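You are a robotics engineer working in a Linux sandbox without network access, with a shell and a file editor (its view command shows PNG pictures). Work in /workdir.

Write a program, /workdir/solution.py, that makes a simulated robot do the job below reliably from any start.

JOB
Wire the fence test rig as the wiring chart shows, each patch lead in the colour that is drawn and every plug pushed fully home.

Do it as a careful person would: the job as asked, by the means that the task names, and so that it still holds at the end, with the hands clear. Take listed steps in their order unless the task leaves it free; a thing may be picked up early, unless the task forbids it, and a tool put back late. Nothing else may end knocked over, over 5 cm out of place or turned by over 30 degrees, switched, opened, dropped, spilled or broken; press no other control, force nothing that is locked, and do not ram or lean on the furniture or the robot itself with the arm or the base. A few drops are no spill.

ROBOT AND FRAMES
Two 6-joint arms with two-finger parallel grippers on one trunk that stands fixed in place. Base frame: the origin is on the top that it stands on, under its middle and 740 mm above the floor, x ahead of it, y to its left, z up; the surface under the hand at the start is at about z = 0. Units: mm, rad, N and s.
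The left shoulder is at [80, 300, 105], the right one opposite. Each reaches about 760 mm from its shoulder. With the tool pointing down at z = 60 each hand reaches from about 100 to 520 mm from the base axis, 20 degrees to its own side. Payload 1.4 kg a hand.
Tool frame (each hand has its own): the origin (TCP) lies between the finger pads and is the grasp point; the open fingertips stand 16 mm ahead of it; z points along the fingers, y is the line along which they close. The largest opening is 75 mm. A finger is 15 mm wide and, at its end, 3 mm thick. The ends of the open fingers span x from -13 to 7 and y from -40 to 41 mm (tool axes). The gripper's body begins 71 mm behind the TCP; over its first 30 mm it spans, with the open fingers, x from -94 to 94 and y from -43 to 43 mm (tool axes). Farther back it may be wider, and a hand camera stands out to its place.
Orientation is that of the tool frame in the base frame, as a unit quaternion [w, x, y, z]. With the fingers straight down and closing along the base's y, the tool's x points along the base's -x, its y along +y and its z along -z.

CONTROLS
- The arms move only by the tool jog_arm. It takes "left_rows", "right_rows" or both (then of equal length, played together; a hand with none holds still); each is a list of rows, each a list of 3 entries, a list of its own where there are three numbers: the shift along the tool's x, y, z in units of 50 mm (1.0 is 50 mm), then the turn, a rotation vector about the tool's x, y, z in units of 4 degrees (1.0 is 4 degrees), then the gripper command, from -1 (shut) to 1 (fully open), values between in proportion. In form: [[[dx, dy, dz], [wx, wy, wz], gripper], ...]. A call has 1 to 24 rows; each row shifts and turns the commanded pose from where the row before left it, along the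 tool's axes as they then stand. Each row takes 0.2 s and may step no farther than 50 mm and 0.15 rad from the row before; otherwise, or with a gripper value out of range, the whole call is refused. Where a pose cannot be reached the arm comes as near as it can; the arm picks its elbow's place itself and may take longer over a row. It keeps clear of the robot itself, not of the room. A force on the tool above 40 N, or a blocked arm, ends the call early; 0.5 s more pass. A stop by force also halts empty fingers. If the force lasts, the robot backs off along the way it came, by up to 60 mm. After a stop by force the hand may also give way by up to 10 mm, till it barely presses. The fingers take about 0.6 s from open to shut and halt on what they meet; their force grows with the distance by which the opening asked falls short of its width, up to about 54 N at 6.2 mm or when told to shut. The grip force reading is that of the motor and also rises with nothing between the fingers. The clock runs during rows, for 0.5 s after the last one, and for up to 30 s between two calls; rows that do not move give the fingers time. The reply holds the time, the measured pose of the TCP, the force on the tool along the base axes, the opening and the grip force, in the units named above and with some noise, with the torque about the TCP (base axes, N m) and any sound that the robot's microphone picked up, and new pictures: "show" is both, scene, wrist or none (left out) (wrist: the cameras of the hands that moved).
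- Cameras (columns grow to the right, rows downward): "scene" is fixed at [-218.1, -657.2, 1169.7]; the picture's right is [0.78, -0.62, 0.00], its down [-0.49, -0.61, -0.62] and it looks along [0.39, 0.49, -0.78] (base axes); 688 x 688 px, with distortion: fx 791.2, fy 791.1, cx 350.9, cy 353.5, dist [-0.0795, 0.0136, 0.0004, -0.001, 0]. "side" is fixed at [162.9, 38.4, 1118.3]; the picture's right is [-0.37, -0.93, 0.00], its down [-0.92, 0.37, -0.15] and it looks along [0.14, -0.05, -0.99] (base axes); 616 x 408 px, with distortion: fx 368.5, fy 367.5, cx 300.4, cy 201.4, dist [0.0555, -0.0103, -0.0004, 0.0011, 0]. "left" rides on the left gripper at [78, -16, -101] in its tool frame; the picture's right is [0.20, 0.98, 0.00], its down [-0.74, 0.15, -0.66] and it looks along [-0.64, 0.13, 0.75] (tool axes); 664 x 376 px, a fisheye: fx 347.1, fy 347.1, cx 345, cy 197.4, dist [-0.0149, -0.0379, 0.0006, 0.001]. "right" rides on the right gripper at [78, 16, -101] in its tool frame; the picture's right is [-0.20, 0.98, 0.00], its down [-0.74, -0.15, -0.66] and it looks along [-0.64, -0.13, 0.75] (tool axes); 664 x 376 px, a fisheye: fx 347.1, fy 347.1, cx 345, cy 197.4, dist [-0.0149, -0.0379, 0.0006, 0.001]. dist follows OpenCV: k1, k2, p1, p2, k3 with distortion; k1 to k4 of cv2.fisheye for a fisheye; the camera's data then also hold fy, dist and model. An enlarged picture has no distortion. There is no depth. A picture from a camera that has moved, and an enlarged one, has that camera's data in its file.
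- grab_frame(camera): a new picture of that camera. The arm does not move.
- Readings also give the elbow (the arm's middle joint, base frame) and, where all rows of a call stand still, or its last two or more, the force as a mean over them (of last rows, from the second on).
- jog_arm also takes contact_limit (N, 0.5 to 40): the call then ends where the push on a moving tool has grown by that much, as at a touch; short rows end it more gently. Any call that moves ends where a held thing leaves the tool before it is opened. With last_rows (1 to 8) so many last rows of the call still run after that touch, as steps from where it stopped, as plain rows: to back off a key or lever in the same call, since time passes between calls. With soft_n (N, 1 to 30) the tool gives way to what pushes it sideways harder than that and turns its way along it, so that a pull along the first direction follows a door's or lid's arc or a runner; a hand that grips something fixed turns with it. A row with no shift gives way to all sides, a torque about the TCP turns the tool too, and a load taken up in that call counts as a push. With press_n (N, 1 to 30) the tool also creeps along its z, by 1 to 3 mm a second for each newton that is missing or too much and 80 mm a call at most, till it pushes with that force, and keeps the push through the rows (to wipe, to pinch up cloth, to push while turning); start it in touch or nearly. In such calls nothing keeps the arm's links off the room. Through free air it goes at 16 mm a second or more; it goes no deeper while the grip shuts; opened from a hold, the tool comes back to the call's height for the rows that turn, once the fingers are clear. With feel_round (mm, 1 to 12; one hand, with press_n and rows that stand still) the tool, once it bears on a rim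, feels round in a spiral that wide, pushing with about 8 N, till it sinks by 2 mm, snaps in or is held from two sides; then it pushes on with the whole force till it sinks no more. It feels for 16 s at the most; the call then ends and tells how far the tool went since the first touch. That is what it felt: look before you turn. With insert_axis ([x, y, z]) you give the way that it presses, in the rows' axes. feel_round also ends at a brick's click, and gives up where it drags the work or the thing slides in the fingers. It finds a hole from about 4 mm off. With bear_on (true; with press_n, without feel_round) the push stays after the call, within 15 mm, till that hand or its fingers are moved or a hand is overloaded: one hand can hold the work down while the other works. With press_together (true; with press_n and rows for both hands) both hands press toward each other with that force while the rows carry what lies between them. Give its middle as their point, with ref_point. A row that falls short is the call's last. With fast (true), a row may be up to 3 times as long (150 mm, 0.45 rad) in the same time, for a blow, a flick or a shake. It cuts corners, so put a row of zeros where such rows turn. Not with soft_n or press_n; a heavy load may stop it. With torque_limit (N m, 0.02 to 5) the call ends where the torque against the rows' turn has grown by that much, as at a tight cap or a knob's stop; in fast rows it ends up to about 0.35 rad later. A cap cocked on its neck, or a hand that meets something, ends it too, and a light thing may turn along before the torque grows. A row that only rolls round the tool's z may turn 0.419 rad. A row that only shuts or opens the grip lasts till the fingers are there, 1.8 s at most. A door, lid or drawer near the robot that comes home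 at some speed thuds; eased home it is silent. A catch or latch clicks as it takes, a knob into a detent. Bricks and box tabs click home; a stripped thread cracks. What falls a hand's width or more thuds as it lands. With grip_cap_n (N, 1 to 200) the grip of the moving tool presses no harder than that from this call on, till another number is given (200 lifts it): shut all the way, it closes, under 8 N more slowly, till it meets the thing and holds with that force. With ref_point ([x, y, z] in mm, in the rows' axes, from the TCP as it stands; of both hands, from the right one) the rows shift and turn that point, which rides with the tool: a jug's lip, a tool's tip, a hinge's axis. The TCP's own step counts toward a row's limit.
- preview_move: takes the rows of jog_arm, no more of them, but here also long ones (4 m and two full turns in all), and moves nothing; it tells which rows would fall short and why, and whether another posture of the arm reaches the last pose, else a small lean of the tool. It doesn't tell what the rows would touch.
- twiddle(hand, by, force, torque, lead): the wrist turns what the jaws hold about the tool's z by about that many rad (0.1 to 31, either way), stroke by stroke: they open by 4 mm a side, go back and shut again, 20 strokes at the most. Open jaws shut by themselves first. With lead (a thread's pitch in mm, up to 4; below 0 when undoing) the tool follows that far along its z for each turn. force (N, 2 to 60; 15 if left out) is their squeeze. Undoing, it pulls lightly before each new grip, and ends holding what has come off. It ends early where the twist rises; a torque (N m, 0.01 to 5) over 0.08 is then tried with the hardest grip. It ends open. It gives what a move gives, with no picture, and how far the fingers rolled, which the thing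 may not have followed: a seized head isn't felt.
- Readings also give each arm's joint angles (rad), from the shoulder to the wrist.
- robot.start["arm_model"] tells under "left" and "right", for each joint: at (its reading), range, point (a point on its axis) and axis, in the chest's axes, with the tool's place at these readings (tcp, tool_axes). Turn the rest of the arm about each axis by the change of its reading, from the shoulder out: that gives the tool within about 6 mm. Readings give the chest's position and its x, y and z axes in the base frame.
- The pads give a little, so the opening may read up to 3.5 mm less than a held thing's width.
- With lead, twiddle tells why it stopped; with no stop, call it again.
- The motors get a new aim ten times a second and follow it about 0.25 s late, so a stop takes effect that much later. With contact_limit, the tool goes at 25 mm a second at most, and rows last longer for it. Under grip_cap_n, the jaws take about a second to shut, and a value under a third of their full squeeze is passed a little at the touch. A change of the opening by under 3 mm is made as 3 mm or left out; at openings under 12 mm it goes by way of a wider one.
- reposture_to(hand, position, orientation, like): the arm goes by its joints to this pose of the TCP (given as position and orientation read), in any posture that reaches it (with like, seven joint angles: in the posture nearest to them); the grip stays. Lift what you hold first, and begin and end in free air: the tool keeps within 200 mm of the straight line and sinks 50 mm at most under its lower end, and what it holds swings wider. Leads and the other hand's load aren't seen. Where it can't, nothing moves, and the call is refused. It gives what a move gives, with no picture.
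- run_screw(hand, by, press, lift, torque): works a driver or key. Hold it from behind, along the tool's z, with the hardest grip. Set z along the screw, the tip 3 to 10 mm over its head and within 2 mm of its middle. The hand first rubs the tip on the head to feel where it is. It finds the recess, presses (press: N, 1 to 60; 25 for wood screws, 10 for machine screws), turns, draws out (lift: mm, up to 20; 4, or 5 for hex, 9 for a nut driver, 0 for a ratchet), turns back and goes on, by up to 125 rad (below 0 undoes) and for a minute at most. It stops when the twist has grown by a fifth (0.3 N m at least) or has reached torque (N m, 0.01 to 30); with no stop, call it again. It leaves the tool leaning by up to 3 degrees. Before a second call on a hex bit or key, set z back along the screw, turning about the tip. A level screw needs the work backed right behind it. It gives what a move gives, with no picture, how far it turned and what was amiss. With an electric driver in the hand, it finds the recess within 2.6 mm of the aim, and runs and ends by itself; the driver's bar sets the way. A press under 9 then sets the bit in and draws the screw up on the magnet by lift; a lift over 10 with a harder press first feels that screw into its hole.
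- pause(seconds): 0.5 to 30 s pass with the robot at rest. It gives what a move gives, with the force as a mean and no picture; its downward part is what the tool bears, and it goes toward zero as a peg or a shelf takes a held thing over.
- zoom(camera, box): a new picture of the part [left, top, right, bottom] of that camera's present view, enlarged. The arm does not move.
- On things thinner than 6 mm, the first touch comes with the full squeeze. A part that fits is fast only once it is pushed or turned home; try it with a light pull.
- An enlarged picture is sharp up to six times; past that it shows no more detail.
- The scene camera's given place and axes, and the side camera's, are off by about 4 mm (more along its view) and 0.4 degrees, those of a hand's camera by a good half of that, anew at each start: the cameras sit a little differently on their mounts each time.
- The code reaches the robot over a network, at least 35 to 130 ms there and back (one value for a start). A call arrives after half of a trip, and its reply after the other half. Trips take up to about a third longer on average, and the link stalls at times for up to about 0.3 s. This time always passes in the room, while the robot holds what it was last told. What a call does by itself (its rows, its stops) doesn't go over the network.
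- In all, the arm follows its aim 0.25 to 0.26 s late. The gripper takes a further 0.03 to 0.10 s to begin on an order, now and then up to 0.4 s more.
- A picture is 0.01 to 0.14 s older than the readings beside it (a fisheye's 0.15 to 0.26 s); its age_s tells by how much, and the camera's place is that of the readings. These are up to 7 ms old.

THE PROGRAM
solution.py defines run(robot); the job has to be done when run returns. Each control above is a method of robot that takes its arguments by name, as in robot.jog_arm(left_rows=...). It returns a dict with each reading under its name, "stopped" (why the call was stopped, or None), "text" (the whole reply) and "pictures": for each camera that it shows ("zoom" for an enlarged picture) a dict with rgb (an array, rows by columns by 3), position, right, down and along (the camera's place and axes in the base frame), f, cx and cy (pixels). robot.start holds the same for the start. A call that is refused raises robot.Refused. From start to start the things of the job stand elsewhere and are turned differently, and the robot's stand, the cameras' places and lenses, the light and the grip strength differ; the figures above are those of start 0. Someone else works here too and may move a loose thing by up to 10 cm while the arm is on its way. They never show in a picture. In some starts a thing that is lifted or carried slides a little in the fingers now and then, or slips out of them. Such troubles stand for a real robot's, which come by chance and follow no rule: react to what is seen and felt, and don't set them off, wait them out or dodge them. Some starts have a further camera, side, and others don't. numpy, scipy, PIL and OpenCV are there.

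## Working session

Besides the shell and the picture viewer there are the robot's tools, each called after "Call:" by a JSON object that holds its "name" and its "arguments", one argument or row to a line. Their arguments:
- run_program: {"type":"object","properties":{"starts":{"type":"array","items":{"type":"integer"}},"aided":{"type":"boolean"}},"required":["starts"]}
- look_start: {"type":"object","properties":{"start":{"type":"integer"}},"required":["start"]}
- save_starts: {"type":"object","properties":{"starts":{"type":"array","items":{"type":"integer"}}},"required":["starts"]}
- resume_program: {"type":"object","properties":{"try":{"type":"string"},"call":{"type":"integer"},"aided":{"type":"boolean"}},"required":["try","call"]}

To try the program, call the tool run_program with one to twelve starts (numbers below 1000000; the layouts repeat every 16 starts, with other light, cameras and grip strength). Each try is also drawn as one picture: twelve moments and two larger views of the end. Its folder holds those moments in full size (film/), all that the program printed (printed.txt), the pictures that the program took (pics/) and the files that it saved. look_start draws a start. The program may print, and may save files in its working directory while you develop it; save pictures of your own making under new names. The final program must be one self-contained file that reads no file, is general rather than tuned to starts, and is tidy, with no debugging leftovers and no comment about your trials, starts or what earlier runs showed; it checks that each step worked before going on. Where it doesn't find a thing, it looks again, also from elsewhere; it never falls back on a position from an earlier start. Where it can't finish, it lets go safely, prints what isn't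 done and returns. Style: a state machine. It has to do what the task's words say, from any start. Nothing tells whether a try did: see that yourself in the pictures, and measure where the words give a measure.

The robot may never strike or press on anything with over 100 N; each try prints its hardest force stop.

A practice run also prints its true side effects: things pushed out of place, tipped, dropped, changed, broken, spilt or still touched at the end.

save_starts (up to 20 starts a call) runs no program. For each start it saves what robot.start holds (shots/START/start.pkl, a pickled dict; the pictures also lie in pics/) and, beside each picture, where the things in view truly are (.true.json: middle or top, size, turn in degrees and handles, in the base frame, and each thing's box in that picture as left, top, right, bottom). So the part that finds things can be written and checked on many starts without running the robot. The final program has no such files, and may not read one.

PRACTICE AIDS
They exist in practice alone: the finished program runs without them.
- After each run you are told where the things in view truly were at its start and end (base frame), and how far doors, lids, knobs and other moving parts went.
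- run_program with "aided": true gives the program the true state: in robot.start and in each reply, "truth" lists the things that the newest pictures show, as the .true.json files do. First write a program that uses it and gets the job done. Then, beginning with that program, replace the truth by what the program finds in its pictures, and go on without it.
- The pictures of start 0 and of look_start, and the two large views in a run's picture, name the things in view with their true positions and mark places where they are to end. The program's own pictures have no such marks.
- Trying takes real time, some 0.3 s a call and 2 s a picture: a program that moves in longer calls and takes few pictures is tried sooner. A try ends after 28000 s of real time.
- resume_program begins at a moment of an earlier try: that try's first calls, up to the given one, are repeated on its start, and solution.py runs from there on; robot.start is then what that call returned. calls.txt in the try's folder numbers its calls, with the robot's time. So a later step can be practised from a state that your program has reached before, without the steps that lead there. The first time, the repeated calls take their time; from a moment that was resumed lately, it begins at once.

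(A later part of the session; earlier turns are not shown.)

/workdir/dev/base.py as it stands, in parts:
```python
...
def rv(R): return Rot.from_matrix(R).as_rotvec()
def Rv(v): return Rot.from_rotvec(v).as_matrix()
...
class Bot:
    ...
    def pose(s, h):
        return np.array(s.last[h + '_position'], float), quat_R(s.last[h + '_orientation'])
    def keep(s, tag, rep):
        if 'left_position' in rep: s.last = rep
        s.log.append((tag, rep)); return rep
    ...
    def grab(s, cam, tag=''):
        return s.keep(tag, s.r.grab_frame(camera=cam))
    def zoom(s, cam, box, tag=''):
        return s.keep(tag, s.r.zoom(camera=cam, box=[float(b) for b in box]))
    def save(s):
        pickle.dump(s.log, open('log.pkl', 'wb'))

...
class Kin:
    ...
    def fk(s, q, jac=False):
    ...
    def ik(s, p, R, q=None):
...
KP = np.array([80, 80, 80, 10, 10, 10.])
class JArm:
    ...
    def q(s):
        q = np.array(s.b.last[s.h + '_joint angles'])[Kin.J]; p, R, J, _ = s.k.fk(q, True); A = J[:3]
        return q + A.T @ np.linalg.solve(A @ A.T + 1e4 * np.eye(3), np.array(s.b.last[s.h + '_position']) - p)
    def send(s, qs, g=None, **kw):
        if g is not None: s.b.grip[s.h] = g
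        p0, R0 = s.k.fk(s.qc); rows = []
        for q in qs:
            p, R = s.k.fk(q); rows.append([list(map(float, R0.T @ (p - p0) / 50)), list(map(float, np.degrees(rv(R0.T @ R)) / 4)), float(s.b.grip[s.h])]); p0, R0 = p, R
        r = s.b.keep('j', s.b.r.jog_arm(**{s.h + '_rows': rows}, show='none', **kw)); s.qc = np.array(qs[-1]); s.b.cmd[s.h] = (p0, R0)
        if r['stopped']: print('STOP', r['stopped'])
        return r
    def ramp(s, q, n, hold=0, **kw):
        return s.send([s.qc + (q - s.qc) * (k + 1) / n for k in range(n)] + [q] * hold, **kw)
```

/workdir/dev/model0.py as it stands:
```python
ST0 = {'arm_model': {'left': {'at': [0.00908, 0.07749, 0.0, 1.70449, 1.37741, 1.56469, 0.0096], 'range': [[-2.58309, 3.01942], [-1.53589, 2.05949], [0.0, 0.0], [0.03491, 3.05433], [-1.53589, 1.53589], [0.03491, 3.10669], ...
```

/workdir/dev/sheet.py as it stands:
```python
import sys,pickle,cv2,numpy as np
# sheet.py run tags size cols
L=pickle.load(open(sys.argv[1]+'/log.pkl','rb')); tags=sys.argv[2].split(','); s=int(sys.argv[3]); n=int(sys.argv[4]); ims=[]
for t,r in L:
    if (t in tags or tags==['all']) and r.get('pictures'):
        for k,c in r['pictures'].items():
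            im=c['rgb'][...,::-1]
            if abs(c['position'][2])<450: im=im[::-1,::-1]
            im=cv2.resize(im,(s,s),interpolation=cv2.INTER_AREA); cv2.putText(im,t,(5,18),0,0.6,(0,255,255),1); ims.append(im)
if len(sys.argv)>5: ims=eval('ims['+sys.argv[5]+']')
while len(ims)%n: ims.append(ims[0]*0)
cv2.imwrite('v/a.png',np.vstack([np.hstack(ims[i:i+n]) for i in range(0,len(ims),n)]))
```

Call:
{"name": "resume_program", "arguments": {
  "try": "008_start0",
  "call": 43,
  "aided": true
}}

```text
start 0: the program ran to its end; ended at 62 s after 17 calls; force stops 0; side effects: rig black lead3 b is still touched; picture: runs/009_start0/film.png
truly, at the start (base frame, mm): red patch lead middle [206.0, 272.0, 3.0]; red plug middle [314.0, 252.0, 7.0], turned -114.0 degrees; red plug middle [294.0, 207.0, 7.0], turned -114.0 degrees; black patch lead middle [282.0, 417.0, 3.0]; black plug middle [393.0, 415.0, 7.0], turned -104.0 degrees; black plug middle [380.0, 366.0, 7.0], turned -104.0 degrees; red patch lead middle [230.0, -12.0, 5.0]; red plug middle [322.0, 47.0, 7.0], turned -68.0 degrees; red plug middle [339.0, 4.0, 7.0], turned -73.0 degrees; black patch lead middle [270.0, 125.0, 3.0]; black plug middle [370.0, 172.0, 7.0], turned -78.0 degrees; black plug middle [381.0, 124.0, 7.0], turned -78.0 degrees; red patch lead middle [252.0, -293.0, 6.0]; red plug middle [349.0, -243.0, 7.0], turned -74.0 degrees; red plug middle [362.0, -284.0, 8.0], turned -77.0 degrees; black patch lead middle [247.0, -49.0, 3.0]
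truly, at the end (base frame, mm): red patch lead middle [206.0, 272.0, 3.0]; red plug middle [314.0, 252.0, 7.0], turned -114.0 degrees; red plug middle [294.0, 207.0, 7.0], turned -114.0 degrees; black patch lead middle [282.0, 417.0, 3.0]; black plug middle [393.0, 415.0, 7.0], turned -104.0 degrees; black plug middle [380.0, 366.0, 7.0], turned -104.0 degrees; red patch lead middle [230.0, -12.0, 5.0]; red plug middle [322.0, 47.0, 7.0], turned -68.0 degrees; red plug middle [339.0, 4.0, 7.0], turned -73.0 degrees; black patch lead middle [292.0, 86.0, 12.0]; black plug middle [371.0, 173.0, 8.0], turned -66.0 degrees; black plug middle [414.0, 56.0, 36.0], turned -90.0 degrees; red patch lead middle [252.0, -293.0, 6.0]; red plug middle [349.0, -243.0, 7.0], turned -74.0 degrees; red plug middle [362.0, -284.0, 8.0], turned -77.0 degrees; black patch lead middle [247.0, -49.0, 3.0]
[395.6   60.26  45.1 ]
0 cmd [395.6   58.76  43.6 ] pos [395.9  58.5  46.2] rot [-0.08  1.33  2.62] [-3.35, 2.57, -0.18] [0.0, -0.09, -0.06] {}
([408.0, 56.0, 36.0], -90.0, 87)
5 cmd [423.27  54.17  57.6 ] pos [396.9  58.7  46.6] rot [-0.18  1.21  2.94] [-6.62, 2.06, 0.65] [-0.1, -0.06, -0.01] {}
([408.0, 56.0, 36.0], -90.0, 87)
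10 cmd [449.78  51.34  74.42] pos [398.2  58.7  46.8] rot [-0.22  0.95  3.04] [-12.71, 2.08, 0.42] [0.0, -0.06, 0.05] {}
([408.0, 56.0, 36.0], -90.0, 87)
14 cmd [469.9   50.44  89.72] pos [399.1  58.7  47.2] rot [-0.28  0.83  3.26] [-15.5, 1.24, 0.77] [-0.09, 0.04, 0.01] {}
([408.0, 56.0, 36.0], -90.0, 87)
18 cmd [488.89  50.81 106.48] pos [400.2  58.8  47.4] rot [-0.32  0.58  3.36] [-18.68, 0.42, 0.66] [0.01, 0.11, 0.05] {}
([408.0, 56.0, 36.0], -90.0, 87)
22 cmd [506.59  52.49 124.52] pos [401.5  59.3  47.7] rot [-0.39  0.35  3.57] [-21.98, 0.95, -0.22] [-0.01, 0.21, 0.04] {}
([409.0, 56.0, 36.0], -90.0, 87)
26 cmd [522.86  55.49 143.65] pos [403.1  59.3  47.8] rot [-0.35  0.09  3.81] [-26.21, 1.76, -1.58] [0.01, 0.2, 0.02] {}
([410.0, 56.0, 36.0], -90.0, 87)
STOP stopped in row 5 (left hand): the arm was blocked; the commanded pose is now the measured one
30 cmd [537.59  59.79 163.68] pos [402.1  58.8  45.8] rot [-1.39  1.58  3.43] [-29.38, 1.62, -0.69] [-0.02, 0.12, -0.03] {'heard': 'snap'}
([414.0, 56.0, 36.0], -90.0, 88)
0, 368.0]
left joints allow a turn about the tool's z of: [1.571, -1.396]
chest position: [0.2, 0.1, 105.0]
chest axes: [[1.0, 0.0, -0.0001], [0.0, 1.0, 0.0], [0.0001, 0.0, 1.0]]
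heard: snap
stops so far: 1
stopped in row 5 (left hand): the arm was blocked; the commanded pose is now the measured one
```

```bash
cd /workdir && python3 dev/sheet.py runs/009_start0 push 450 4; tail -20 runs/009_start0/calls.txt
```

```text
41 46.1 s zoom
42 46.2 s zoom
43 47.8 s pause
44 48.9 s pause
45 50.4 s jog_arm
46 50.5 s zoom
47 52.1 s jog_arm
48 52.1 s zoom
49 53.8 s jog_arm
50 53.8 s zoom
51 55.4 s jog_arm
52 55.5 s zoom
53 57.0 s jog_arm
54 57.1 s zoom
55 58.7 s jog_arm
56 58.7 s zoom
57 60.3 s jog_arm
58 60.4 s zoom
59 61.9 s jog_arm
60 61.9 s zoom
```

View /workdir/v/a.png

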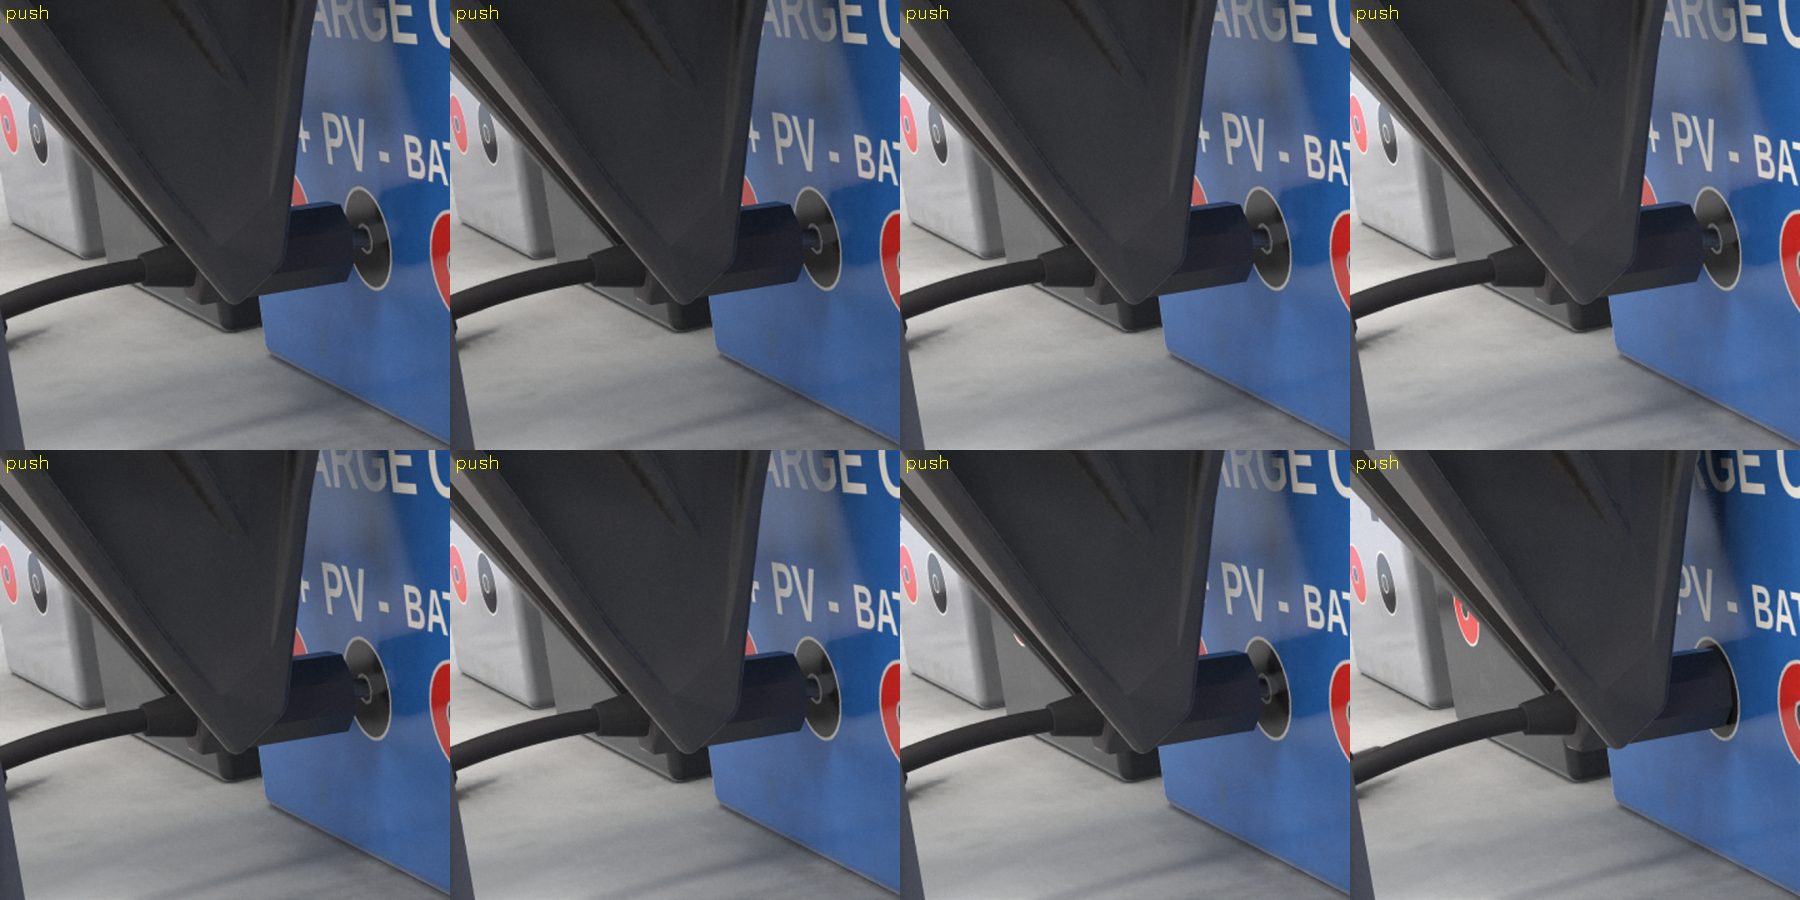

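```bash
cd /workdir && cat > dev/e9.py <<'EOF'
D = np.array([6, 11, 10, 13, 9, 7.]) / 1000
def run(robot):
    robot.start = robot.pause(seconds=0.5)
    b = Bot(robot); b.grip['left'] = -1
    b.cmd['left'] = (np.array([386.27, 56.18, 43.04]), Rv(np.radians([0.01, -0.11, 0.21])) @ b.pose('left')[1])
    def look(tag):
        r = b.zoom('right', [360, 180, 430, 250], tag)
        return [(t['centre'], t['yaw'], t['tilt']) for t in r['truth'] if t['name'] == 'black plug'][-1]
    try:
        p0, R0 = b.pose('left'); a = JArm(b, 'left', ST0)
        for dy, dz in ((3.5, 0), (-2, 0), (1, 3), (1, -2.5), (-2, -3), (4, 3)):
            qd = a.k.ik(p0 + [-4, dy, dz], R0, a.q())[0]; qb = a.k.ik(p0 + [-10, dy, dz], R0, a.q())[0]
            a.ramp(qb, 3); a.send([qd + D * (-1) ** k * (2.2 - 1.6 * k / 9) * 0.7 for k in range(10)] + [qd])
            ps, Rs = b.pose('left'); t0 = b.last['time']; l0 = look('before')
            r = b.keep('feel', robot.jog_arm(left_rows=[[[0, 0, 0], [0, 0, 0], -1]] * 24, press_n=8, feel_round=4, insert_axis=[float(v) for v in Rs.T @ [1, 0, 0]], show='none'))
            pn, Rn = b.pose('left')
            print((dy, dz), 'start', ps - p0, l0, 'end', pn - p0, np.degrees(rv(Rn @ R0.T)), look('after'), round(r['time'] - t0, 1), [r[k] for k in r if 'went' in k], r['stopped'][28:70] if r['stopped'] else None)
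            b.cmd['left'] = (pn, Rn); a.qc = a.q()
            a.ramp(a.k.ik(pn + [-20, 0, 0], Rn, a.q())[0], 4)
    finally:
        b.save()
EOF
cat dev/base.py dev/model0.py dev/e9.py > solution.py
```

```text
(no output)
```

Call:
{"name": "resume_program", "arguments": {
  "try": "004_start0",
  "call": 37,
  "aided": true
}}

```text
start 0: the program ran to its end; ended at 165 s after 37 calls; force stops 0; side effects: rig black lead3 b is still touched; picture: runs/010_start0/film.png
truly, at the start (base frame, mm): red patch lead middle [206.0, 272.0, 3.0]; red plug middle [314.0, 252.0, 7.0], turned -114.0 degrees; red plug middle [294.0, 207.0, 7.0], turned -114.0 degrees; black patch lead middle [282.0, 417.0, 3.0]; black plug middle [393.0, 415.0, 7.0], turned -104.0 degrees; black plug middle [380.0, 366.0, 7.0], turned -104.0 degrees; red patch lead middle [230.0, -12.0, 5.0]; red plug middle [322.0, 47.0, 7.0], turned -68.0 degrees; red plug middle [339.0, 4.0, 7.0], turned -73.0 degrees; black patch lead middle [270.0, 125.0, 3.0]; black plug middle [370.0, 172.0, 7.0], turned -78.0 degrees; black plug middle [381.0, 124.0, 7.0], turned -78.0 degrees; red patch lead middle [252.0, -293.0, 6.0]; red plug middle [349.0, -243.0, 7.0], turned -74.0 degrees; red plug middle [362.0, -284.0, 8.0], turned -77.0 degrees; black patch lead middle [247.0, -49.0, 3.0]
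truly, at the end (base frame, mm): red patch lead middle [206.0, 272.0, 3.0]; red plug middle [314.0, 252.0, 7.0], turned -114.0 degrees; red plug middle [294.0, 207.0, 7.0], turned -114.0 degrees; black patch lead middle [282.0, 417.0, 3.0]; black plug middle [393.0, 415.0, 7.0], turned -104.0 degrees; black plug middle [380.0, 366.0, 7.0], turned -104.0 degrees; red patch lead middle [230.0, -13.0, 5.0]; red plug middle [323.0, 42.0, 8.0], turned -73.0 degrees; red plug middle [339.0, 5.0, 8.0], turned -73.0 degrees; black patch lead middle [292.0, 85.0, 10.0]; black plug middle [371.0, 172.0, 8.0], turned -65.0 degrees; black plug middle [414.0, 56.0, 34.0], turned -89.0 degrees; red patch lead middle [252.0, -293.0, 6.0]; red plug middle [349.0, -243.0, 7.0], turned -74.0 degrees; red plug middle [362.0, -284.0, 8.0], turned -77.0 degrees; black patch lead middle [247.0, -49.0, 3.0]
(3.5, 0) start [-5.3  5.4 -2.1] ([393.0, 60.0, 33.0], -90.0, 90) end [ 8.3  3.7 -5.1] [ 5.67 14.75 -4.14] ([401.0, 58.0, 25.0], -94.0, 75) 18.9 [[3.6, -1.3, -1.8]] None
(-2, 0) start [  4.4  -0.9 -25.7] ([400.0, 54.0, 9.0], -92.0, 91) end [  4.7  -2.2 -27.5] [-0.5  -1.44 -2.01] ([400.0, 51.0, 8.0], -93.0, 91) 16.9 [[0.0, -1.6, -1.6]] None
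(1, 3) start [ 7.9  1.4 -1.8] ([405.0, 56.0, 34.0], -89.0, 93) end [15.1  0.5 -1. ] [ 0.7  -0.84  1.1 ] ([414.0, 56.0, 35.0], -90.0, 91) 13.4 [[6.9, -0.3, 1.3]] ): it sank and bears again, or is held fro
(1, -2.5) start [13.1 -1.1 -2.3] ([413.0, 56.0, 34.0], -89.0, 93) end [18.   0.   2.2] [ 8.4   7.5  -0.62] ([414.0, 56.0, 36.0], -91.0, 86) 18.8 [[1.7, -1.3, 1.9]] None
(-2, -3) start [14.8 -1.5 -5.9] ([413.0, 56.0, 32.0], -90.0, 98) end [17.4 -1.  -1.1] [2.6  1.7  0.57] ([414.0, 56.0, 34.0], -90.0, 92) 16.8 [[1.5, 0.1, 3.6]] None
(4, 3) start [14.9 -1.6 -4. ] ([413.0, 56.0, 33.0], -90.0, 96) end [17.2 -2.4  0.3] [3.11 2.64 0.52] ([414.0, 56.0, 35.0], -90.0, 90) 17.3 [[1.6, -0.5, 3.7]] None
```

```bash
cd /workdir && cat > dev/e10.py <<'EOF'
D = np.array([6, 11, 10, 13, 9, 7.]) / 1000
def run(robot):
    robot.start = robot.pause(seconds=0.5)
    b = Bot(robot); b.grip['left'] = -1
    b.cmd['left'] = (np.array([386.27, 56.18, 43.04]), Rv(np.radians([0.01, -0.11, 0.21])) @ b.pose('left')[1])
    def look(tag):
        r = b.zoom('right', [360, 180, 430, 250], tag)
        return [(t['centre'], t['yaw'], t['tilt']) for t in r['truth'] if t['name'] == 'black plug'][-1]
    try:
        p0, R0 = b.pose('left'); a = JArm(b, 'left', ST0); tt = R0.T @ [38, 0, -9]; hole = p0 + R0 @ tt + [2, 1.3, -0.6]
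        def tip():
            p, R = b.pose('left'); return p + R @ tt - hole
        def Q(d): return a.k.ik(hole + d - R0 @ tt, R0, a.q())[0]
        for dy, dz in ((0, 0), (1.5, 0), (-1.5, 0), (0, 1.5), (0, -1.5), (2.5, 0), (-2.5, 0), (0, 2.5), (0, -2.5), (2.5, 2.5), (-2.5, -2.5)):
            qa = Q([-5, dy, dz]); qb = Q([7, dy, dz])
            a.send([qa + D * (-1) ** k * (2.0 - 1.0 * k / 5) for k in range(6)] + [qa]); t1 = tip()
            n = 12
            r = a.send([qa + (qb - qa) * (k + 1) / n + D * (-1) ** k * 1.3 for k in range(n)] + [qb]); t2 = tip()
            print((dy, dz), 'pre', t1, 'end', t2, np.degrees(rv(b.pose('left')[1] @ R0.T)), r['left_contact_force'], r.get('heard'), look('after'))
            a.ramp(Q([-12, t2[1], t2[2]]), 4)
    finally:
        b.save()
EOF
cat dev/base.py dev/model0.py dev/e10.py > solution.py
```

```text
(no output)
```

Call:
{"name": "resume_program", "arguments": {
  "try": "004_start0",
  "call": 37,
  "aided": true
}}

```text
start 0: the program ran to its end; ended at 103 s after 45 calls; force stops 0; side effects: rig black lead3 b is still touched; picture: runs/011_start0/film.png
truly, at the start (base frame, mm): red patch lead middle [206.0, 272.0, 3.0]; red plug middle [314.0, 252.0, 7.0], turned -114.0 degrees; red plug middle [294.0, 207.0, 7.0], turned -114.0 degrees; black patch lead middle [282.0, 417.0, 3.0]; black plug middle [393.0, 415.0, 7.0], turned -104.0 degrees; black plug middle [380.0, 366.0, 7.0], turned -104.0 degrees; red patch lead middle [230.0, -12.0, 5.0]; red plug middle [322.0, 47.0, 7.0], turned -68.0 degrees; red plug middle [339.0, 4.0, 7.0], turned -73.0 degrees; black patch lead middle [270.0, 125.0, 3.0]; black plug middle [370.0, 172.0, 7.0], turned -78.0 degrees;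 black plug middle [381.0, 124.0, 7.0], turned -78.0 degrees; red patch lead middle [252.0, -293.0, 6.0]; red plug middle [349.0, -243.0, 7.0], turned -74.0 degrees; red plug middle [362.0, -284.0, 8.0], turned -77.0 degrees; black patch lead middle [247.0, -49.0, 3.0]
truly, at the end (base frame, mm): red patch lead middle [206.0, 272.0, 3.0]; red plug middle [314.0, 252.0, 7.0], turned -114.0 degrees; red plug middle [294.0, 207.0, 7.0], turned -114.0 degrees; black patch lead middle [282.0, 417.0, 3.0]; black plug middle [393.0, 415.0, 7.0], turned -104.0 degrees; black plug middle [380.0, 366.0, 7.0], turned -104.0 degrees; red patch lead middle [230.0, -12.0, 5.0]; red plug middle [322.0, 47.0, 7.0], turned -68.0 degrees; red plug middle [339.0, 4.0, 7.0], turned -73.0 degrees; black patch lead middle [277.0, 89.0, 8.0]; black plug middle [371.0, 172.0, 8.0], turned -64.0 degrees; black plug middle [388.0, 54.0, 24.0], turned -91.0 degrees; red patch lead middle [252.0, -293.0, 6.0]; red plug middle [349.0, -243.0, 7.0], turned -74.0 degrees; red plug middle [362.0, -284.0, 8.0], turned -77.0 degrees; black patch lead middle [247.0, -49.0, 3.0]
(0, 0) pre [-6.38  1.89 -0.74] end [ 2.76  0.53 -0.18] [ 0.09  0.87 -0.57] [-2.6, 1.6, 0.0] None ([403.0, 56.0, 35.0], -91.0, 89)
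(1.5, 0) pre [-5.14  1.19  0.03] end [ 2.97  0.68 -0.01] [ 0.19  0.77 -0.54] [-2.8, 1.3, -1.3] None ([403.0, 56.0, 35.0], -91.0, 90)
(-1.5, 0) pre [-6.34 -0.22 -0.37] end [ 2.7   0.47 -0.12] [ 0.41  1.24 -0.46] [-4.1, 3.6, -0.1] None ([402.0, 56.0, 35.0], -91.0, 89)
(0, 1.5) pre [-5.22 -0.92  0.9 ] end [ 0.18  1.64 -1.99] [ 0.56  1.34 -0.53] [-2.3, 0.6, -0.1] None ([400.0, 57.0, 33.0], -91.0, 89)
(0, -1.5) pre [-4.12 -1.5  -0.8 ] end [ 0.2   1.61 -4.32] [ 0.52  1.23 -0.42] [-1.6, -0.1, 1.0] None ([400.0, 58.0, 31.0], -91.0, 89)
(2.5, 0) pre [-4.06  2.74 -1.67] end [-0.01  4.65 -4.62] [ 0.56  1.85 -0.52] [-3.4, 4.3, -1.1] None ([400.0, 60.0, 31.0], -91.0, 88)
(-2.5, 0) pre [-5.54 -2.72 -1.57] end [ 0.27  0.07 -4.9 ] [ 0.81  1.96 -0.55] [-0.6, -0.9, -0.4] None ([400.0, 56.0, 30.0], -91.0, 88)
(0, 2.5) pre [-6.16  0.29  1.64] end [2.46 0.47 0.02] [ 0.48  0.87 -0.31] [-3.2, 2.7, -0.4] None ([402.0, 56.0, 35.0], -91.0, 89)
(0, -2.5) pre [-4.54 -0.93 -2.27] end [ 2.34  0.51 -0.57] [ 0.18  0.4  -0.18] [-2.1, 1.8, 1.6] None ([403.0, 56.0, 35.0], -91.0, 90)
(2.5, 2.5) pre [-4.5   1.11  5.4 ] end [-0.47  4.77 -2.96] [ 0.81  1.6  -0.55] [-3.0, 3.3, -1.0] None ([400.0, 61.0, 33.0], -91.0, 89)
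(-2.5, -2.5) pre [-5.66 -1.24 -4.27] end [ 0.21 -2.33 -8.33] [ 0.81  1.71 -0.55] [-0.2, -2.8, 0.0] None ([400.0, 53.0, 27.0], -91.0, 89)
```

```bash
cd /workdir && cat > dev/e11.py <<'EOF'
D = np.array([4, 11, 7, 10, 8, 6.]) / 1000
def run(robot):
    robot.start = robot.pause(seconds=0.5)
    b = Bot(robot); b.grip['left'] = -1
    b.cmd['left'] = (np.array([386.27, 56.18, 43.04]), Rv(np.radians([0.01, -0.11, 0.21])) @ b.pose('left')[1])
    try:
        p0, R0 = b.pose('left'); a = JArm(b, 'left', ST0); tt = R0.T @ [38, 0, -9]; hole = p0 + R0 @ tt + [2.1, 1.8, -0.7]
        def tip():
            p, R = b.pose('left'); return p + R @ tt - hole
        def Q(d): return a.k.ik(hole + d - R0 @ tt, R0, a.q())[0]
        def FF(q, F):
            p, R, J, _ = a.k.fk(q, True); f = np.array([F, 0, 0.])
            return (J[:3].T @ f / 1000 + J[3:].T @ np.cross(R @ tt / 1000, f)) / KP
        def path(pts, Fs, q_prev):
            out = []
            for d, F in zip(pts, Fs):
                q = Q(d); out.append(q + D * np.tanh((q - q_prev) / 0.0004) + FF(q, F)); q_prev = q
            return out
        for F in (2.,):
          for dy, dz in ((0, 0), (2, 0), (-2, 0), (0, 2), (0, -2), (2.2, 2.2), (-2.2, -2.2), (-2.2, 2.2), (2.2, -2.2), (4, 0), (0, 4)):
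            c = np.array([0, dy, dz]); qa = Q(c + [-4, 0, 0])
            a.send([qa + D * 1.2 * (-1) ** k * (2.0 - 1.0 * k / 5) for k in range(6)] + [qa]); t1 = tip()
            pts = [c + [-2, 0, 0], c + [0, 0, 0], c + [1, 0, 0]] + [c + [1, 0, 0] + (0.7 + 2.8 * k / 20) * np.array([0, np.cos(k * 0.9), np.sin(k * 0.9)]) for k in range(21)]
            r = a.send(path(pts, [0, 0, F / 2] + [F] * 21, qa)); t2 = tip()
            q = Q([6, t2[1], t2[2]])
            r = a.send([q + FF(q, f) for f in (3, 5, 7, 7)]); t3 = tip()
            print((dy, dz), 'pre', t1, 'spiral', t2, 'push', t3, np.degrees(rv(b.pose('left')[1] @ R0.T)), r['left_contact_force'], r.get('heard'))
            a.ramp(q, 2); a.ramp(Q([-12, t2[1], t2[2]]), 4); print('    back', tip())
    finally:
        b.save()
EOF
cat dev/base.py dev/model0.py dev/e11.py > solution.py
```

```text
(no output)
```

Call:
{"name": "resume_program", "arguments": {
  "try": "004_start0",
  "call": 37
}}

```text
start 0: the program ran to its end; ended at 152 s after 56 calls; force stops 0; side effects: rig black lead3 b is still touched; picture: runs/012_start0/film.png
truly, at the start (base frame, mm): red patch lead middle [206.0, 272.0, 3.0]; red plug middle [314.0, 252.0, 7.0], turned -114.0 degrees; red plug middle [294.0, 207.0, 7.0], turned -114.0 degrees; black patch lead middle [282.0, 417.0, 3.0]; black plug middle [393.0, 415.0, 7.0], turned -104.0 degrees; black plug middle [380.0, 366.0, 7.0], turned -104.0 degrees; red patch lead middle [230.0, -12.0, 5.0]; red plug middle [322.0, 47.0, 7.0], turned -68.0 degrees; red plug middle [339.0, 4.0, 7.0], turned -73.0 degrees; black patch lead middle [270.0, 125.0, 3.0]; black plug middle [370.0, 172.0, 7.0], turned -78.0 degrees; black plug middle [381.0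, 124.0, 7.0], turned -78.0 degrees; red patch lead middle [252.0, -293.0, 6.0]; red plug middle [349.0, -243.0, 7.0], turned -74.0 degrees; red plug middle [362.0, -284.0, 8.0], turned -77.0 degrees; black patch lead middle [247.0, -49.0, 3.0]
truly, at the end (base frame, mm): red patch lead middle [206.0, 272.0, 3.0]; red plug middle [314.0, 252.0, 7.0], turned -114.0 degrees; red plug middle [294.0, 207.0, 7.0], turned -114.0 degrees; black patch lead middle [282.0, 417.0, 3.0]; black plug middle [393.0, 415.0, 7.0], turned -104.0 degrees; black plug middle [380.0, 366.0, 7.0], turned -104.0 degrees; red patch lead middle [230.0, -12.0, 5.0]; red plug middle [322.0, 47.0, 7.0], turned -68.0 degrees; red plug middle [339.0, 4.0, 7.0], turned -73.0 degrees; black patch lead middle [281.0, 87.0, 10.0]; black plug middle [371.0, 172.0, 8.0], turned -63.0 degrees; black plug middle [393.0, 56.0, 32.0], turned -90.0 degrees; red patch lead middle [252.0, -293.0, 6.0]; red plug middle [349.0, -243.0, 7.0], turned -74.0 degrees; red plug middle [362.0, -284.0, 8.0], turned -77.0 degrees; black patch lead middle [247.0, -49.0, 3.0]
(0, 0) pre [-4.74  0.76  0.33] spiral [3.59 0.26 0.18] push [8.89 0.44 0.68] [-0.41 -0.58  0.46] [-7.4, 1.1, -2.5] None
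    back [-7.88 -1.74 -0.53]
(2, 0) pre [-4.36  3.1  -1.07] spiral [3.89 0.59 0.28] push [6.12 0.66 0.77] [-0.11 -0.11 -0.04] [-8.2, 1.2, -1.2] None
    back [-10.38  -1.    -3.34]
(-2, 0) pre [-4.74 -0.8   0.63] spiral [3.76 0.5  0.14] push [7.26 0.53 0.74] [-0.48 -0.36  0.31] [-6.3, 1.7, -4.3] None
    back [-7.9  -1.74 -1.7 ]
(0, 2) pre [-3.32  0.15 -0.1 ] spiral [3.43 0.68 0.24] push [6.23 0.46 0.84] [-0.04 -0.22  0.11] [-9.2, 2.3, -1.4] None
    back [-9.48 -0.89 -3.24]
(0, -2) pre [-5.46  1.21 -4.86] spiral [ 0.46  0.49 -5.37] push [ 1.86  0.76 -5.17] [0.36 0.25 0.01] [-11.4, 1.5, 0.7] None
    back [-10.24  -0.22  -8.78]
(2.2, 2.2) pre [-4.94  2.7   2.03] spiral [3.57 0.54 0.11] push [5.85 0.68 0.61] [-0.25 -0.32  0.03] [-8.2, 1.5, -1.9] None
    back [-10.62  -0.85  -3.18]
(-2.2, -2.2) pre [-2.74 -1.48 -4.67] spiral [ 0.44 -3.22 -7.94] push [ 1.64 -3.13 -8.17] [ 0.08  0.4  -0.21] [-10.2, 2.9, -0.6] None
    back [-10.8   -5.07 -11.21]
(-2.2, 2.2) pre [-2.66 -1.62 -1.27] spiral [3.36 0.49 0.34] push [6.29 0.44 0.68] [-0.01 -0.58  0.36] [-8.4, 1.1, -1.1] None
    back [-8.71 -1.39 -2.13]
(2.2, -2.2) pre [-4.    1.55 -5.61] spiral [ 0.52  1.45 -6.94] push [ 1.66  1.57 -6.67] [ 0.08  0.26 -0.21] [-10.6, 1.5, 1.7] None
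    back [-11.72   1.08 -12.08]
(4, 0) pre [-3.32  4.76 -1.1 ] spiral [ 0.36  3.87 -4.87] push [ 1.84  3.97 -5.07] [ 0.08  0.4  -0.21] [-10.5, 1.6, 0.8] None
    back [-10.92   3.98 -10.11]
(0, 4) pre [-4.32 -0.54  2.9 ] spiral [3.03 0.3  0.14] push [8.73 0.28 0.55] [-0.37 -0.83  0.35] [-6.7, 1.0, -0.2] None
    back [-8.37 -1.41 -2.46]
```

```bash
cd /workdir && cat > dev/e12.py <<'EOF'
D = np.array([4, 11, 7, 10, 8, 6.]) / 1000
def run(robot):
    robot.start = robot.pause(seconds=0.5)
    b = Bot(robot); b.grip['left'] = -1
    b.cmd['left'] = (np.array([386.27, 56.18, 43.04]), Rv(np.radians([0.01, -0.11, 0.21])) @ b.pose('left')[1])
    def look(tag):
        r = b.zoom('right', [360, 180, 430, 250], tag)
        return [(t['centre'], t['yaw'], t['tilt']) for t in r['truth'] if t['name'] == 'black plug'][-1]
    try:
        p0, R0 = b.pose('left'); a = JArm(b, 'left', ST0); tt = R0.T @ [38, 0, -9]; hole = p0 + R0 @ tt + [2.1, 2.2, -0.5]
        def tip():
            p, R = b.pose('left'); return p + R @ tt - hole
        def Q(d): return a.k.ik(hole + d - R0 @ tt, R0, a.q())[0]
        def FF(q, F):
            p, R, J, _ = a.k.fk(q, True); f = np.array([F, 0, 0.])
            return (J[:3].T @ f / 1000 + J[3:].T @ np.cross(R @ tt / 1000, f)) / KP
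        def path(pts, Fs, q_prev):
            out = []
            for d, F in zip(pts, Fs):
                q = Q(d); out.append(q + bias + D * np.tanh((q - q_prev) / 0.0004) + FF(q, F)); q_prev = q
            return out
        c = np.zeros(3); qa = Q(c + [-5, 0, 0]); bias = np.zeros(6); F = 2.
        for it in range(3):
            a.send([qa + bias + D * 1.2 * (-1) ** (k + it) * (2.0 - 1.2 * k / 7) for k in range(8)] + [qa + bias]); e = a.q() - qa; bias -= e * (0.8 if it == 0 else 0.4); print('settle', tip(), e * 1000, bias * 1000)
        pts = [c + [-2, 0, 0], c + [0, 0, 0], c + [1, 0, 0]] + [c + [1, 0, 0] + (0.7 + 2.8 * k / 20) * np.array([0, np.cos(k * 0.9), np.sin(k * 0.9)]) for k in range(21)]
        r = a.send(path(pts, [0, 0, F / 2] + [F] * 21, qa)); t2 = tip(); print('spiral', t2, look('in'))
        q = Q([10, t2[1], t2[2]])
        for f in (4, 8, 12, 15, 18, 21, 24, 27, 30):
            r = a.ramp(q + bias + FF(q, f), 2, hold=2)
            print(f, tip(), np.degrees(rv(b.pose('left')[1] @ R0.T)), r['left_mean force'], r.get('heard'), look('push'))
            if r.get('heard'): break
        if r['stopped']: a.qc = a.q()
        b.zoom('left', [290, 95, 410, 215], 'own')
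        q = Q([15, t2[1], t2[2]])
        r = a.ramp(q + bias, 6, hold=2); print('relax', tip(), np.degrees(rv(b.pose('left')[1] @ R0.T)), r['left_mean force'], look('relax'))
        b.zoom('left', [290, 95, 410, 215], 'own')
        q = Q([10, t2[1], t2[2]])
        r = a.ramp(q + bias + FF(q, -3), 3, hold=2); print('pull', tip(), r['left_mean force'], look('pull'))
        q = Q([15, t2[1], t2[2]]); a.ramp(q + bias, 3)
        r = a.send([a.qc] * 2, g=-0.35); print('open', tip(), r['left_gripper_width'], look('open'))
        b.zoom('left', [290, 95, 410, 215], 'own')
        r = a.ramp(Q([5, 0, 30]), 3); print('up', tip(), look('up'))
        b.zoom('left', [260, 95, 440, 275], 'own')
        r = a.ramp(Q([-30, 0, 80]), 3); b.grab('left', 'own')
    finally:
        b.save()
EOF
cat dev/base.py dev/model0.py dev/e12.py > solution.py
```

```text
(no output)
```

Call:
{"name": "resume_program", "arguments": {
  "try": "004_start0",
  "call": 37,
  "aided": true
}}

```text
start 0: the program ran to its end; ended at 59 s after 31 calls; force stops 0; side effects: none; picture: runs/013_start0/film.png
truly, at the start (base frame, mm): red patch lead middle [206.0, 272.0, 3.0]; red plug middle [314.0, 252.0, 7.0], turned -114.0 degrees; red plug middle [294.0, 207.0, 7.0], turned -114.0 degrees; black patch lead middle [282.0, 417.0, 3.0]; black plug middle [393.0, 415.0, 7.0], turned -104.0 degrees; black plug middle [380.0, 366.0, 7.0], turned -104.0 degrees; red patch lead middle [230.0, -12.0, 5.0]; red plug middle [322.0, 47.0, 7.0], turned -68.0 degrees; red plug middle [339.0, 4.0, 7.0], turned -73.0 degrees; black patch lead middle [270.0, 125.0, 3.0]; black plug middle [370.0, 172.0, 7.0], turned -78.0 degrees; black plug middle [381.0, 124.0, 7.0],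 turned -78.0 degrees; red patch lead middle [252.0, -293.0, 6.0]; red plug middle [349.0, -243.0, 7.0], turned -74.0 degrees; red plug middle [362.0, -284.0, 8.0], turned -77.0 degrees; black patch lead middle [247.0, -49.0, 3.0]
truly, at the end (base frame, mm): red patch lead middle [206.0, 272.0, 3.0]; red plug middle [314.0, 252.0, 7.0], turned -114.0 degrees; red plug middle [294.0, 207.0, 7.0], turned -114.0 degrees; black patch lead middle [282.0, 417.0, 3.0]; black plug middle [393.0, 415.0, 7.0], turned -104.0 degrees; black plug middle [380.0, 366.0, 7.0], turned -104.0 degrees; red patch lead middle [230.0, -12.0, 5.0]; red plug middle [322.0, 47.0, 7.0], turned -68.0 degrees; red plug middle [339.0, 4.0, 7.0], turned -73.0 degrees; black patch lead middle [291.0, 87.0, 11.0]; black plug middle [371.0, 172.0, 8.0], turned -67.0 degrees; black plug middle [414.0, 56.0, 35.0], turned -90.0 degrees; red patch lead middle [252.0, -293.0, 6.0]; red plug middle [349.0, -243.0, 7.0], turned -74.0 degrees; red plug middle [362.0, -284.0, 8.0], turned -77.0 degrees; black patch lead middle [247.0, -49.0, 3.0]
settle [-4.38 -0.26  1.67] [-2.45 -3.71 -1.07 -0.37 -4.75 -2.01] [1.96 2.97 0.86 0.3  3.8  1.61]
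settle [-8.    1.15 -3.11] [ 3.89  4.24  0.6  11.75  2.4   4.95] [ 0.41  1.27  0.62 -4.4   2.84 -0.37]
settle [-3.9 -1.3 -0.3] [ 0.13  5.42 -4.91 -2.3  -0.99 -1.97] [ 0.36 -0.9   2.58 -3.48  3.24  0.42]
spiral [ 3.47  0.25 -0.09] ([403.0, 56.0, 35.0], -90.0, 91)
4 [ 5.68 -0.05  0.  ] [ 0.29  0.15 -0.14] [-8.62, 2.54, 0.14] None ([405.0, 56.0, 35.0], -91.0, 90)
8 [9.63 0.37 0.44] [ 0.03 -0.22  0.25] [-8.72, 0.78, -0.9] None ([408.0, 56.0, 35.0], -91.0, 90)
12 [11.17  0.36  1.11] [-0.16 -0.47  0.43] [-11.19, 0.61, -2.04] None ([409.0, 56.0, 35.0], -91.0, 90)
15 [12.51  0.5   1.48] [-0.12 -0.73  0.32] [-14.25, 0.43, -0.94] None ([409.0, 56.0, 35.0], -91.0, 90)
18 [17.41  0.71  1.56] [-0.56 -1.45  0.89] [-16.06, 0.97, -2.49] snap ([414.0, 56.0, 35.0], -91.0, 91)
relax [13.83 -0.26 -0.26] [ 0.11 -0.22  0.04] [-1.69, 1.06, -1.39] ([414.0, 56.0, 35.0], -91.0, 90)
pull [11.82 -2.21 -0.53] [5.47, -2.45, -0.24] ([414.0, 56.0, 35.0], -90.0, 91)
open [14.13  0.34 -0.36] 24.6 ([414.0, 56.0, 35.0], -90.0, 90)
up [ 4.3   0.94 21.99] ([414.0, 56.0, 35.0], -90.0, 90)
```

```bash
cd /workdir && python3 dev/sheet.py runs/013_start0 own,relax,open,up 480 4
```

```text
(no output)
```

View /workdir/v/a.png

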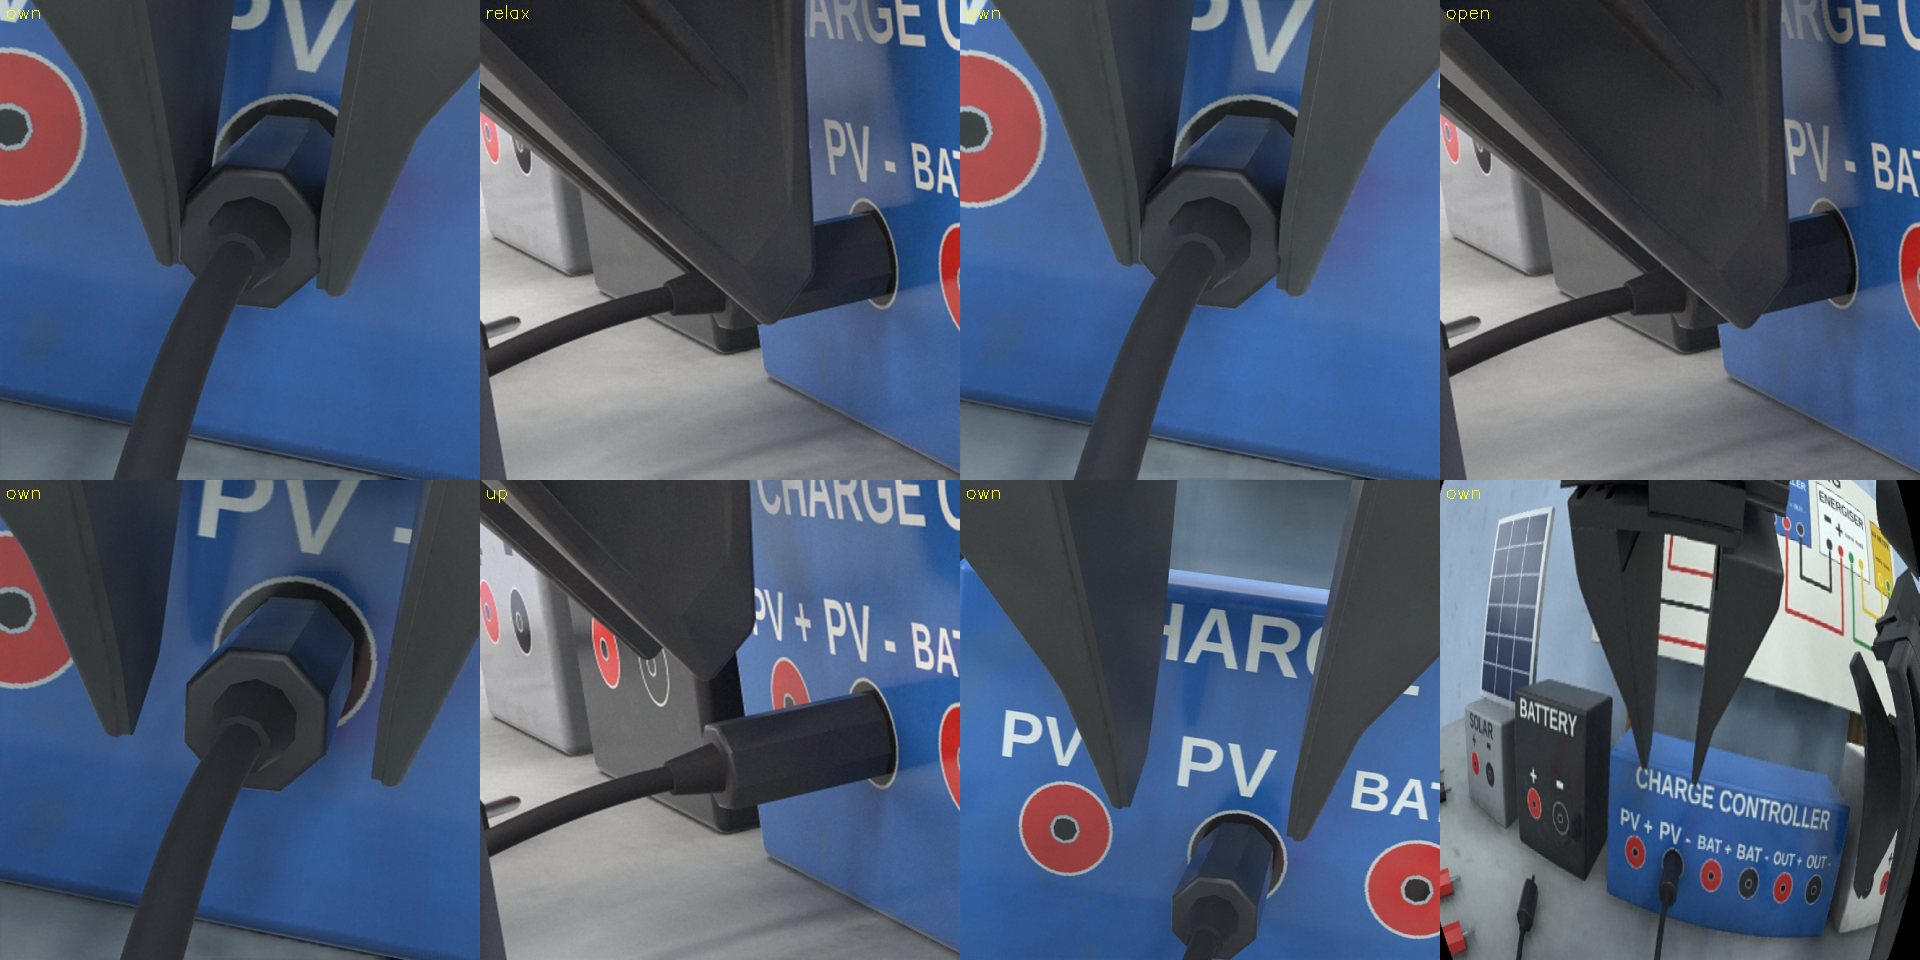

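```bash
cd /workdir && cat > dev/s1.py <<'EOF'
import sys,pickle,cv2,numpy as np
L=pickle.load(open(sys.argv[1]+'/log.pkl','rb')); ims=[r['pictures'][t[4:]]['rgb'][::-1,::-1,::-1] for t,r in L if t.startswith('map_')]
cv2.imwrite('v/a.png',np.vstack([np.hstack(ims[i:i+3]) for i in range(0,12,3)]))
EOF
python3 dev/s1.py runs/007_start3
```

```text
(no output)
```

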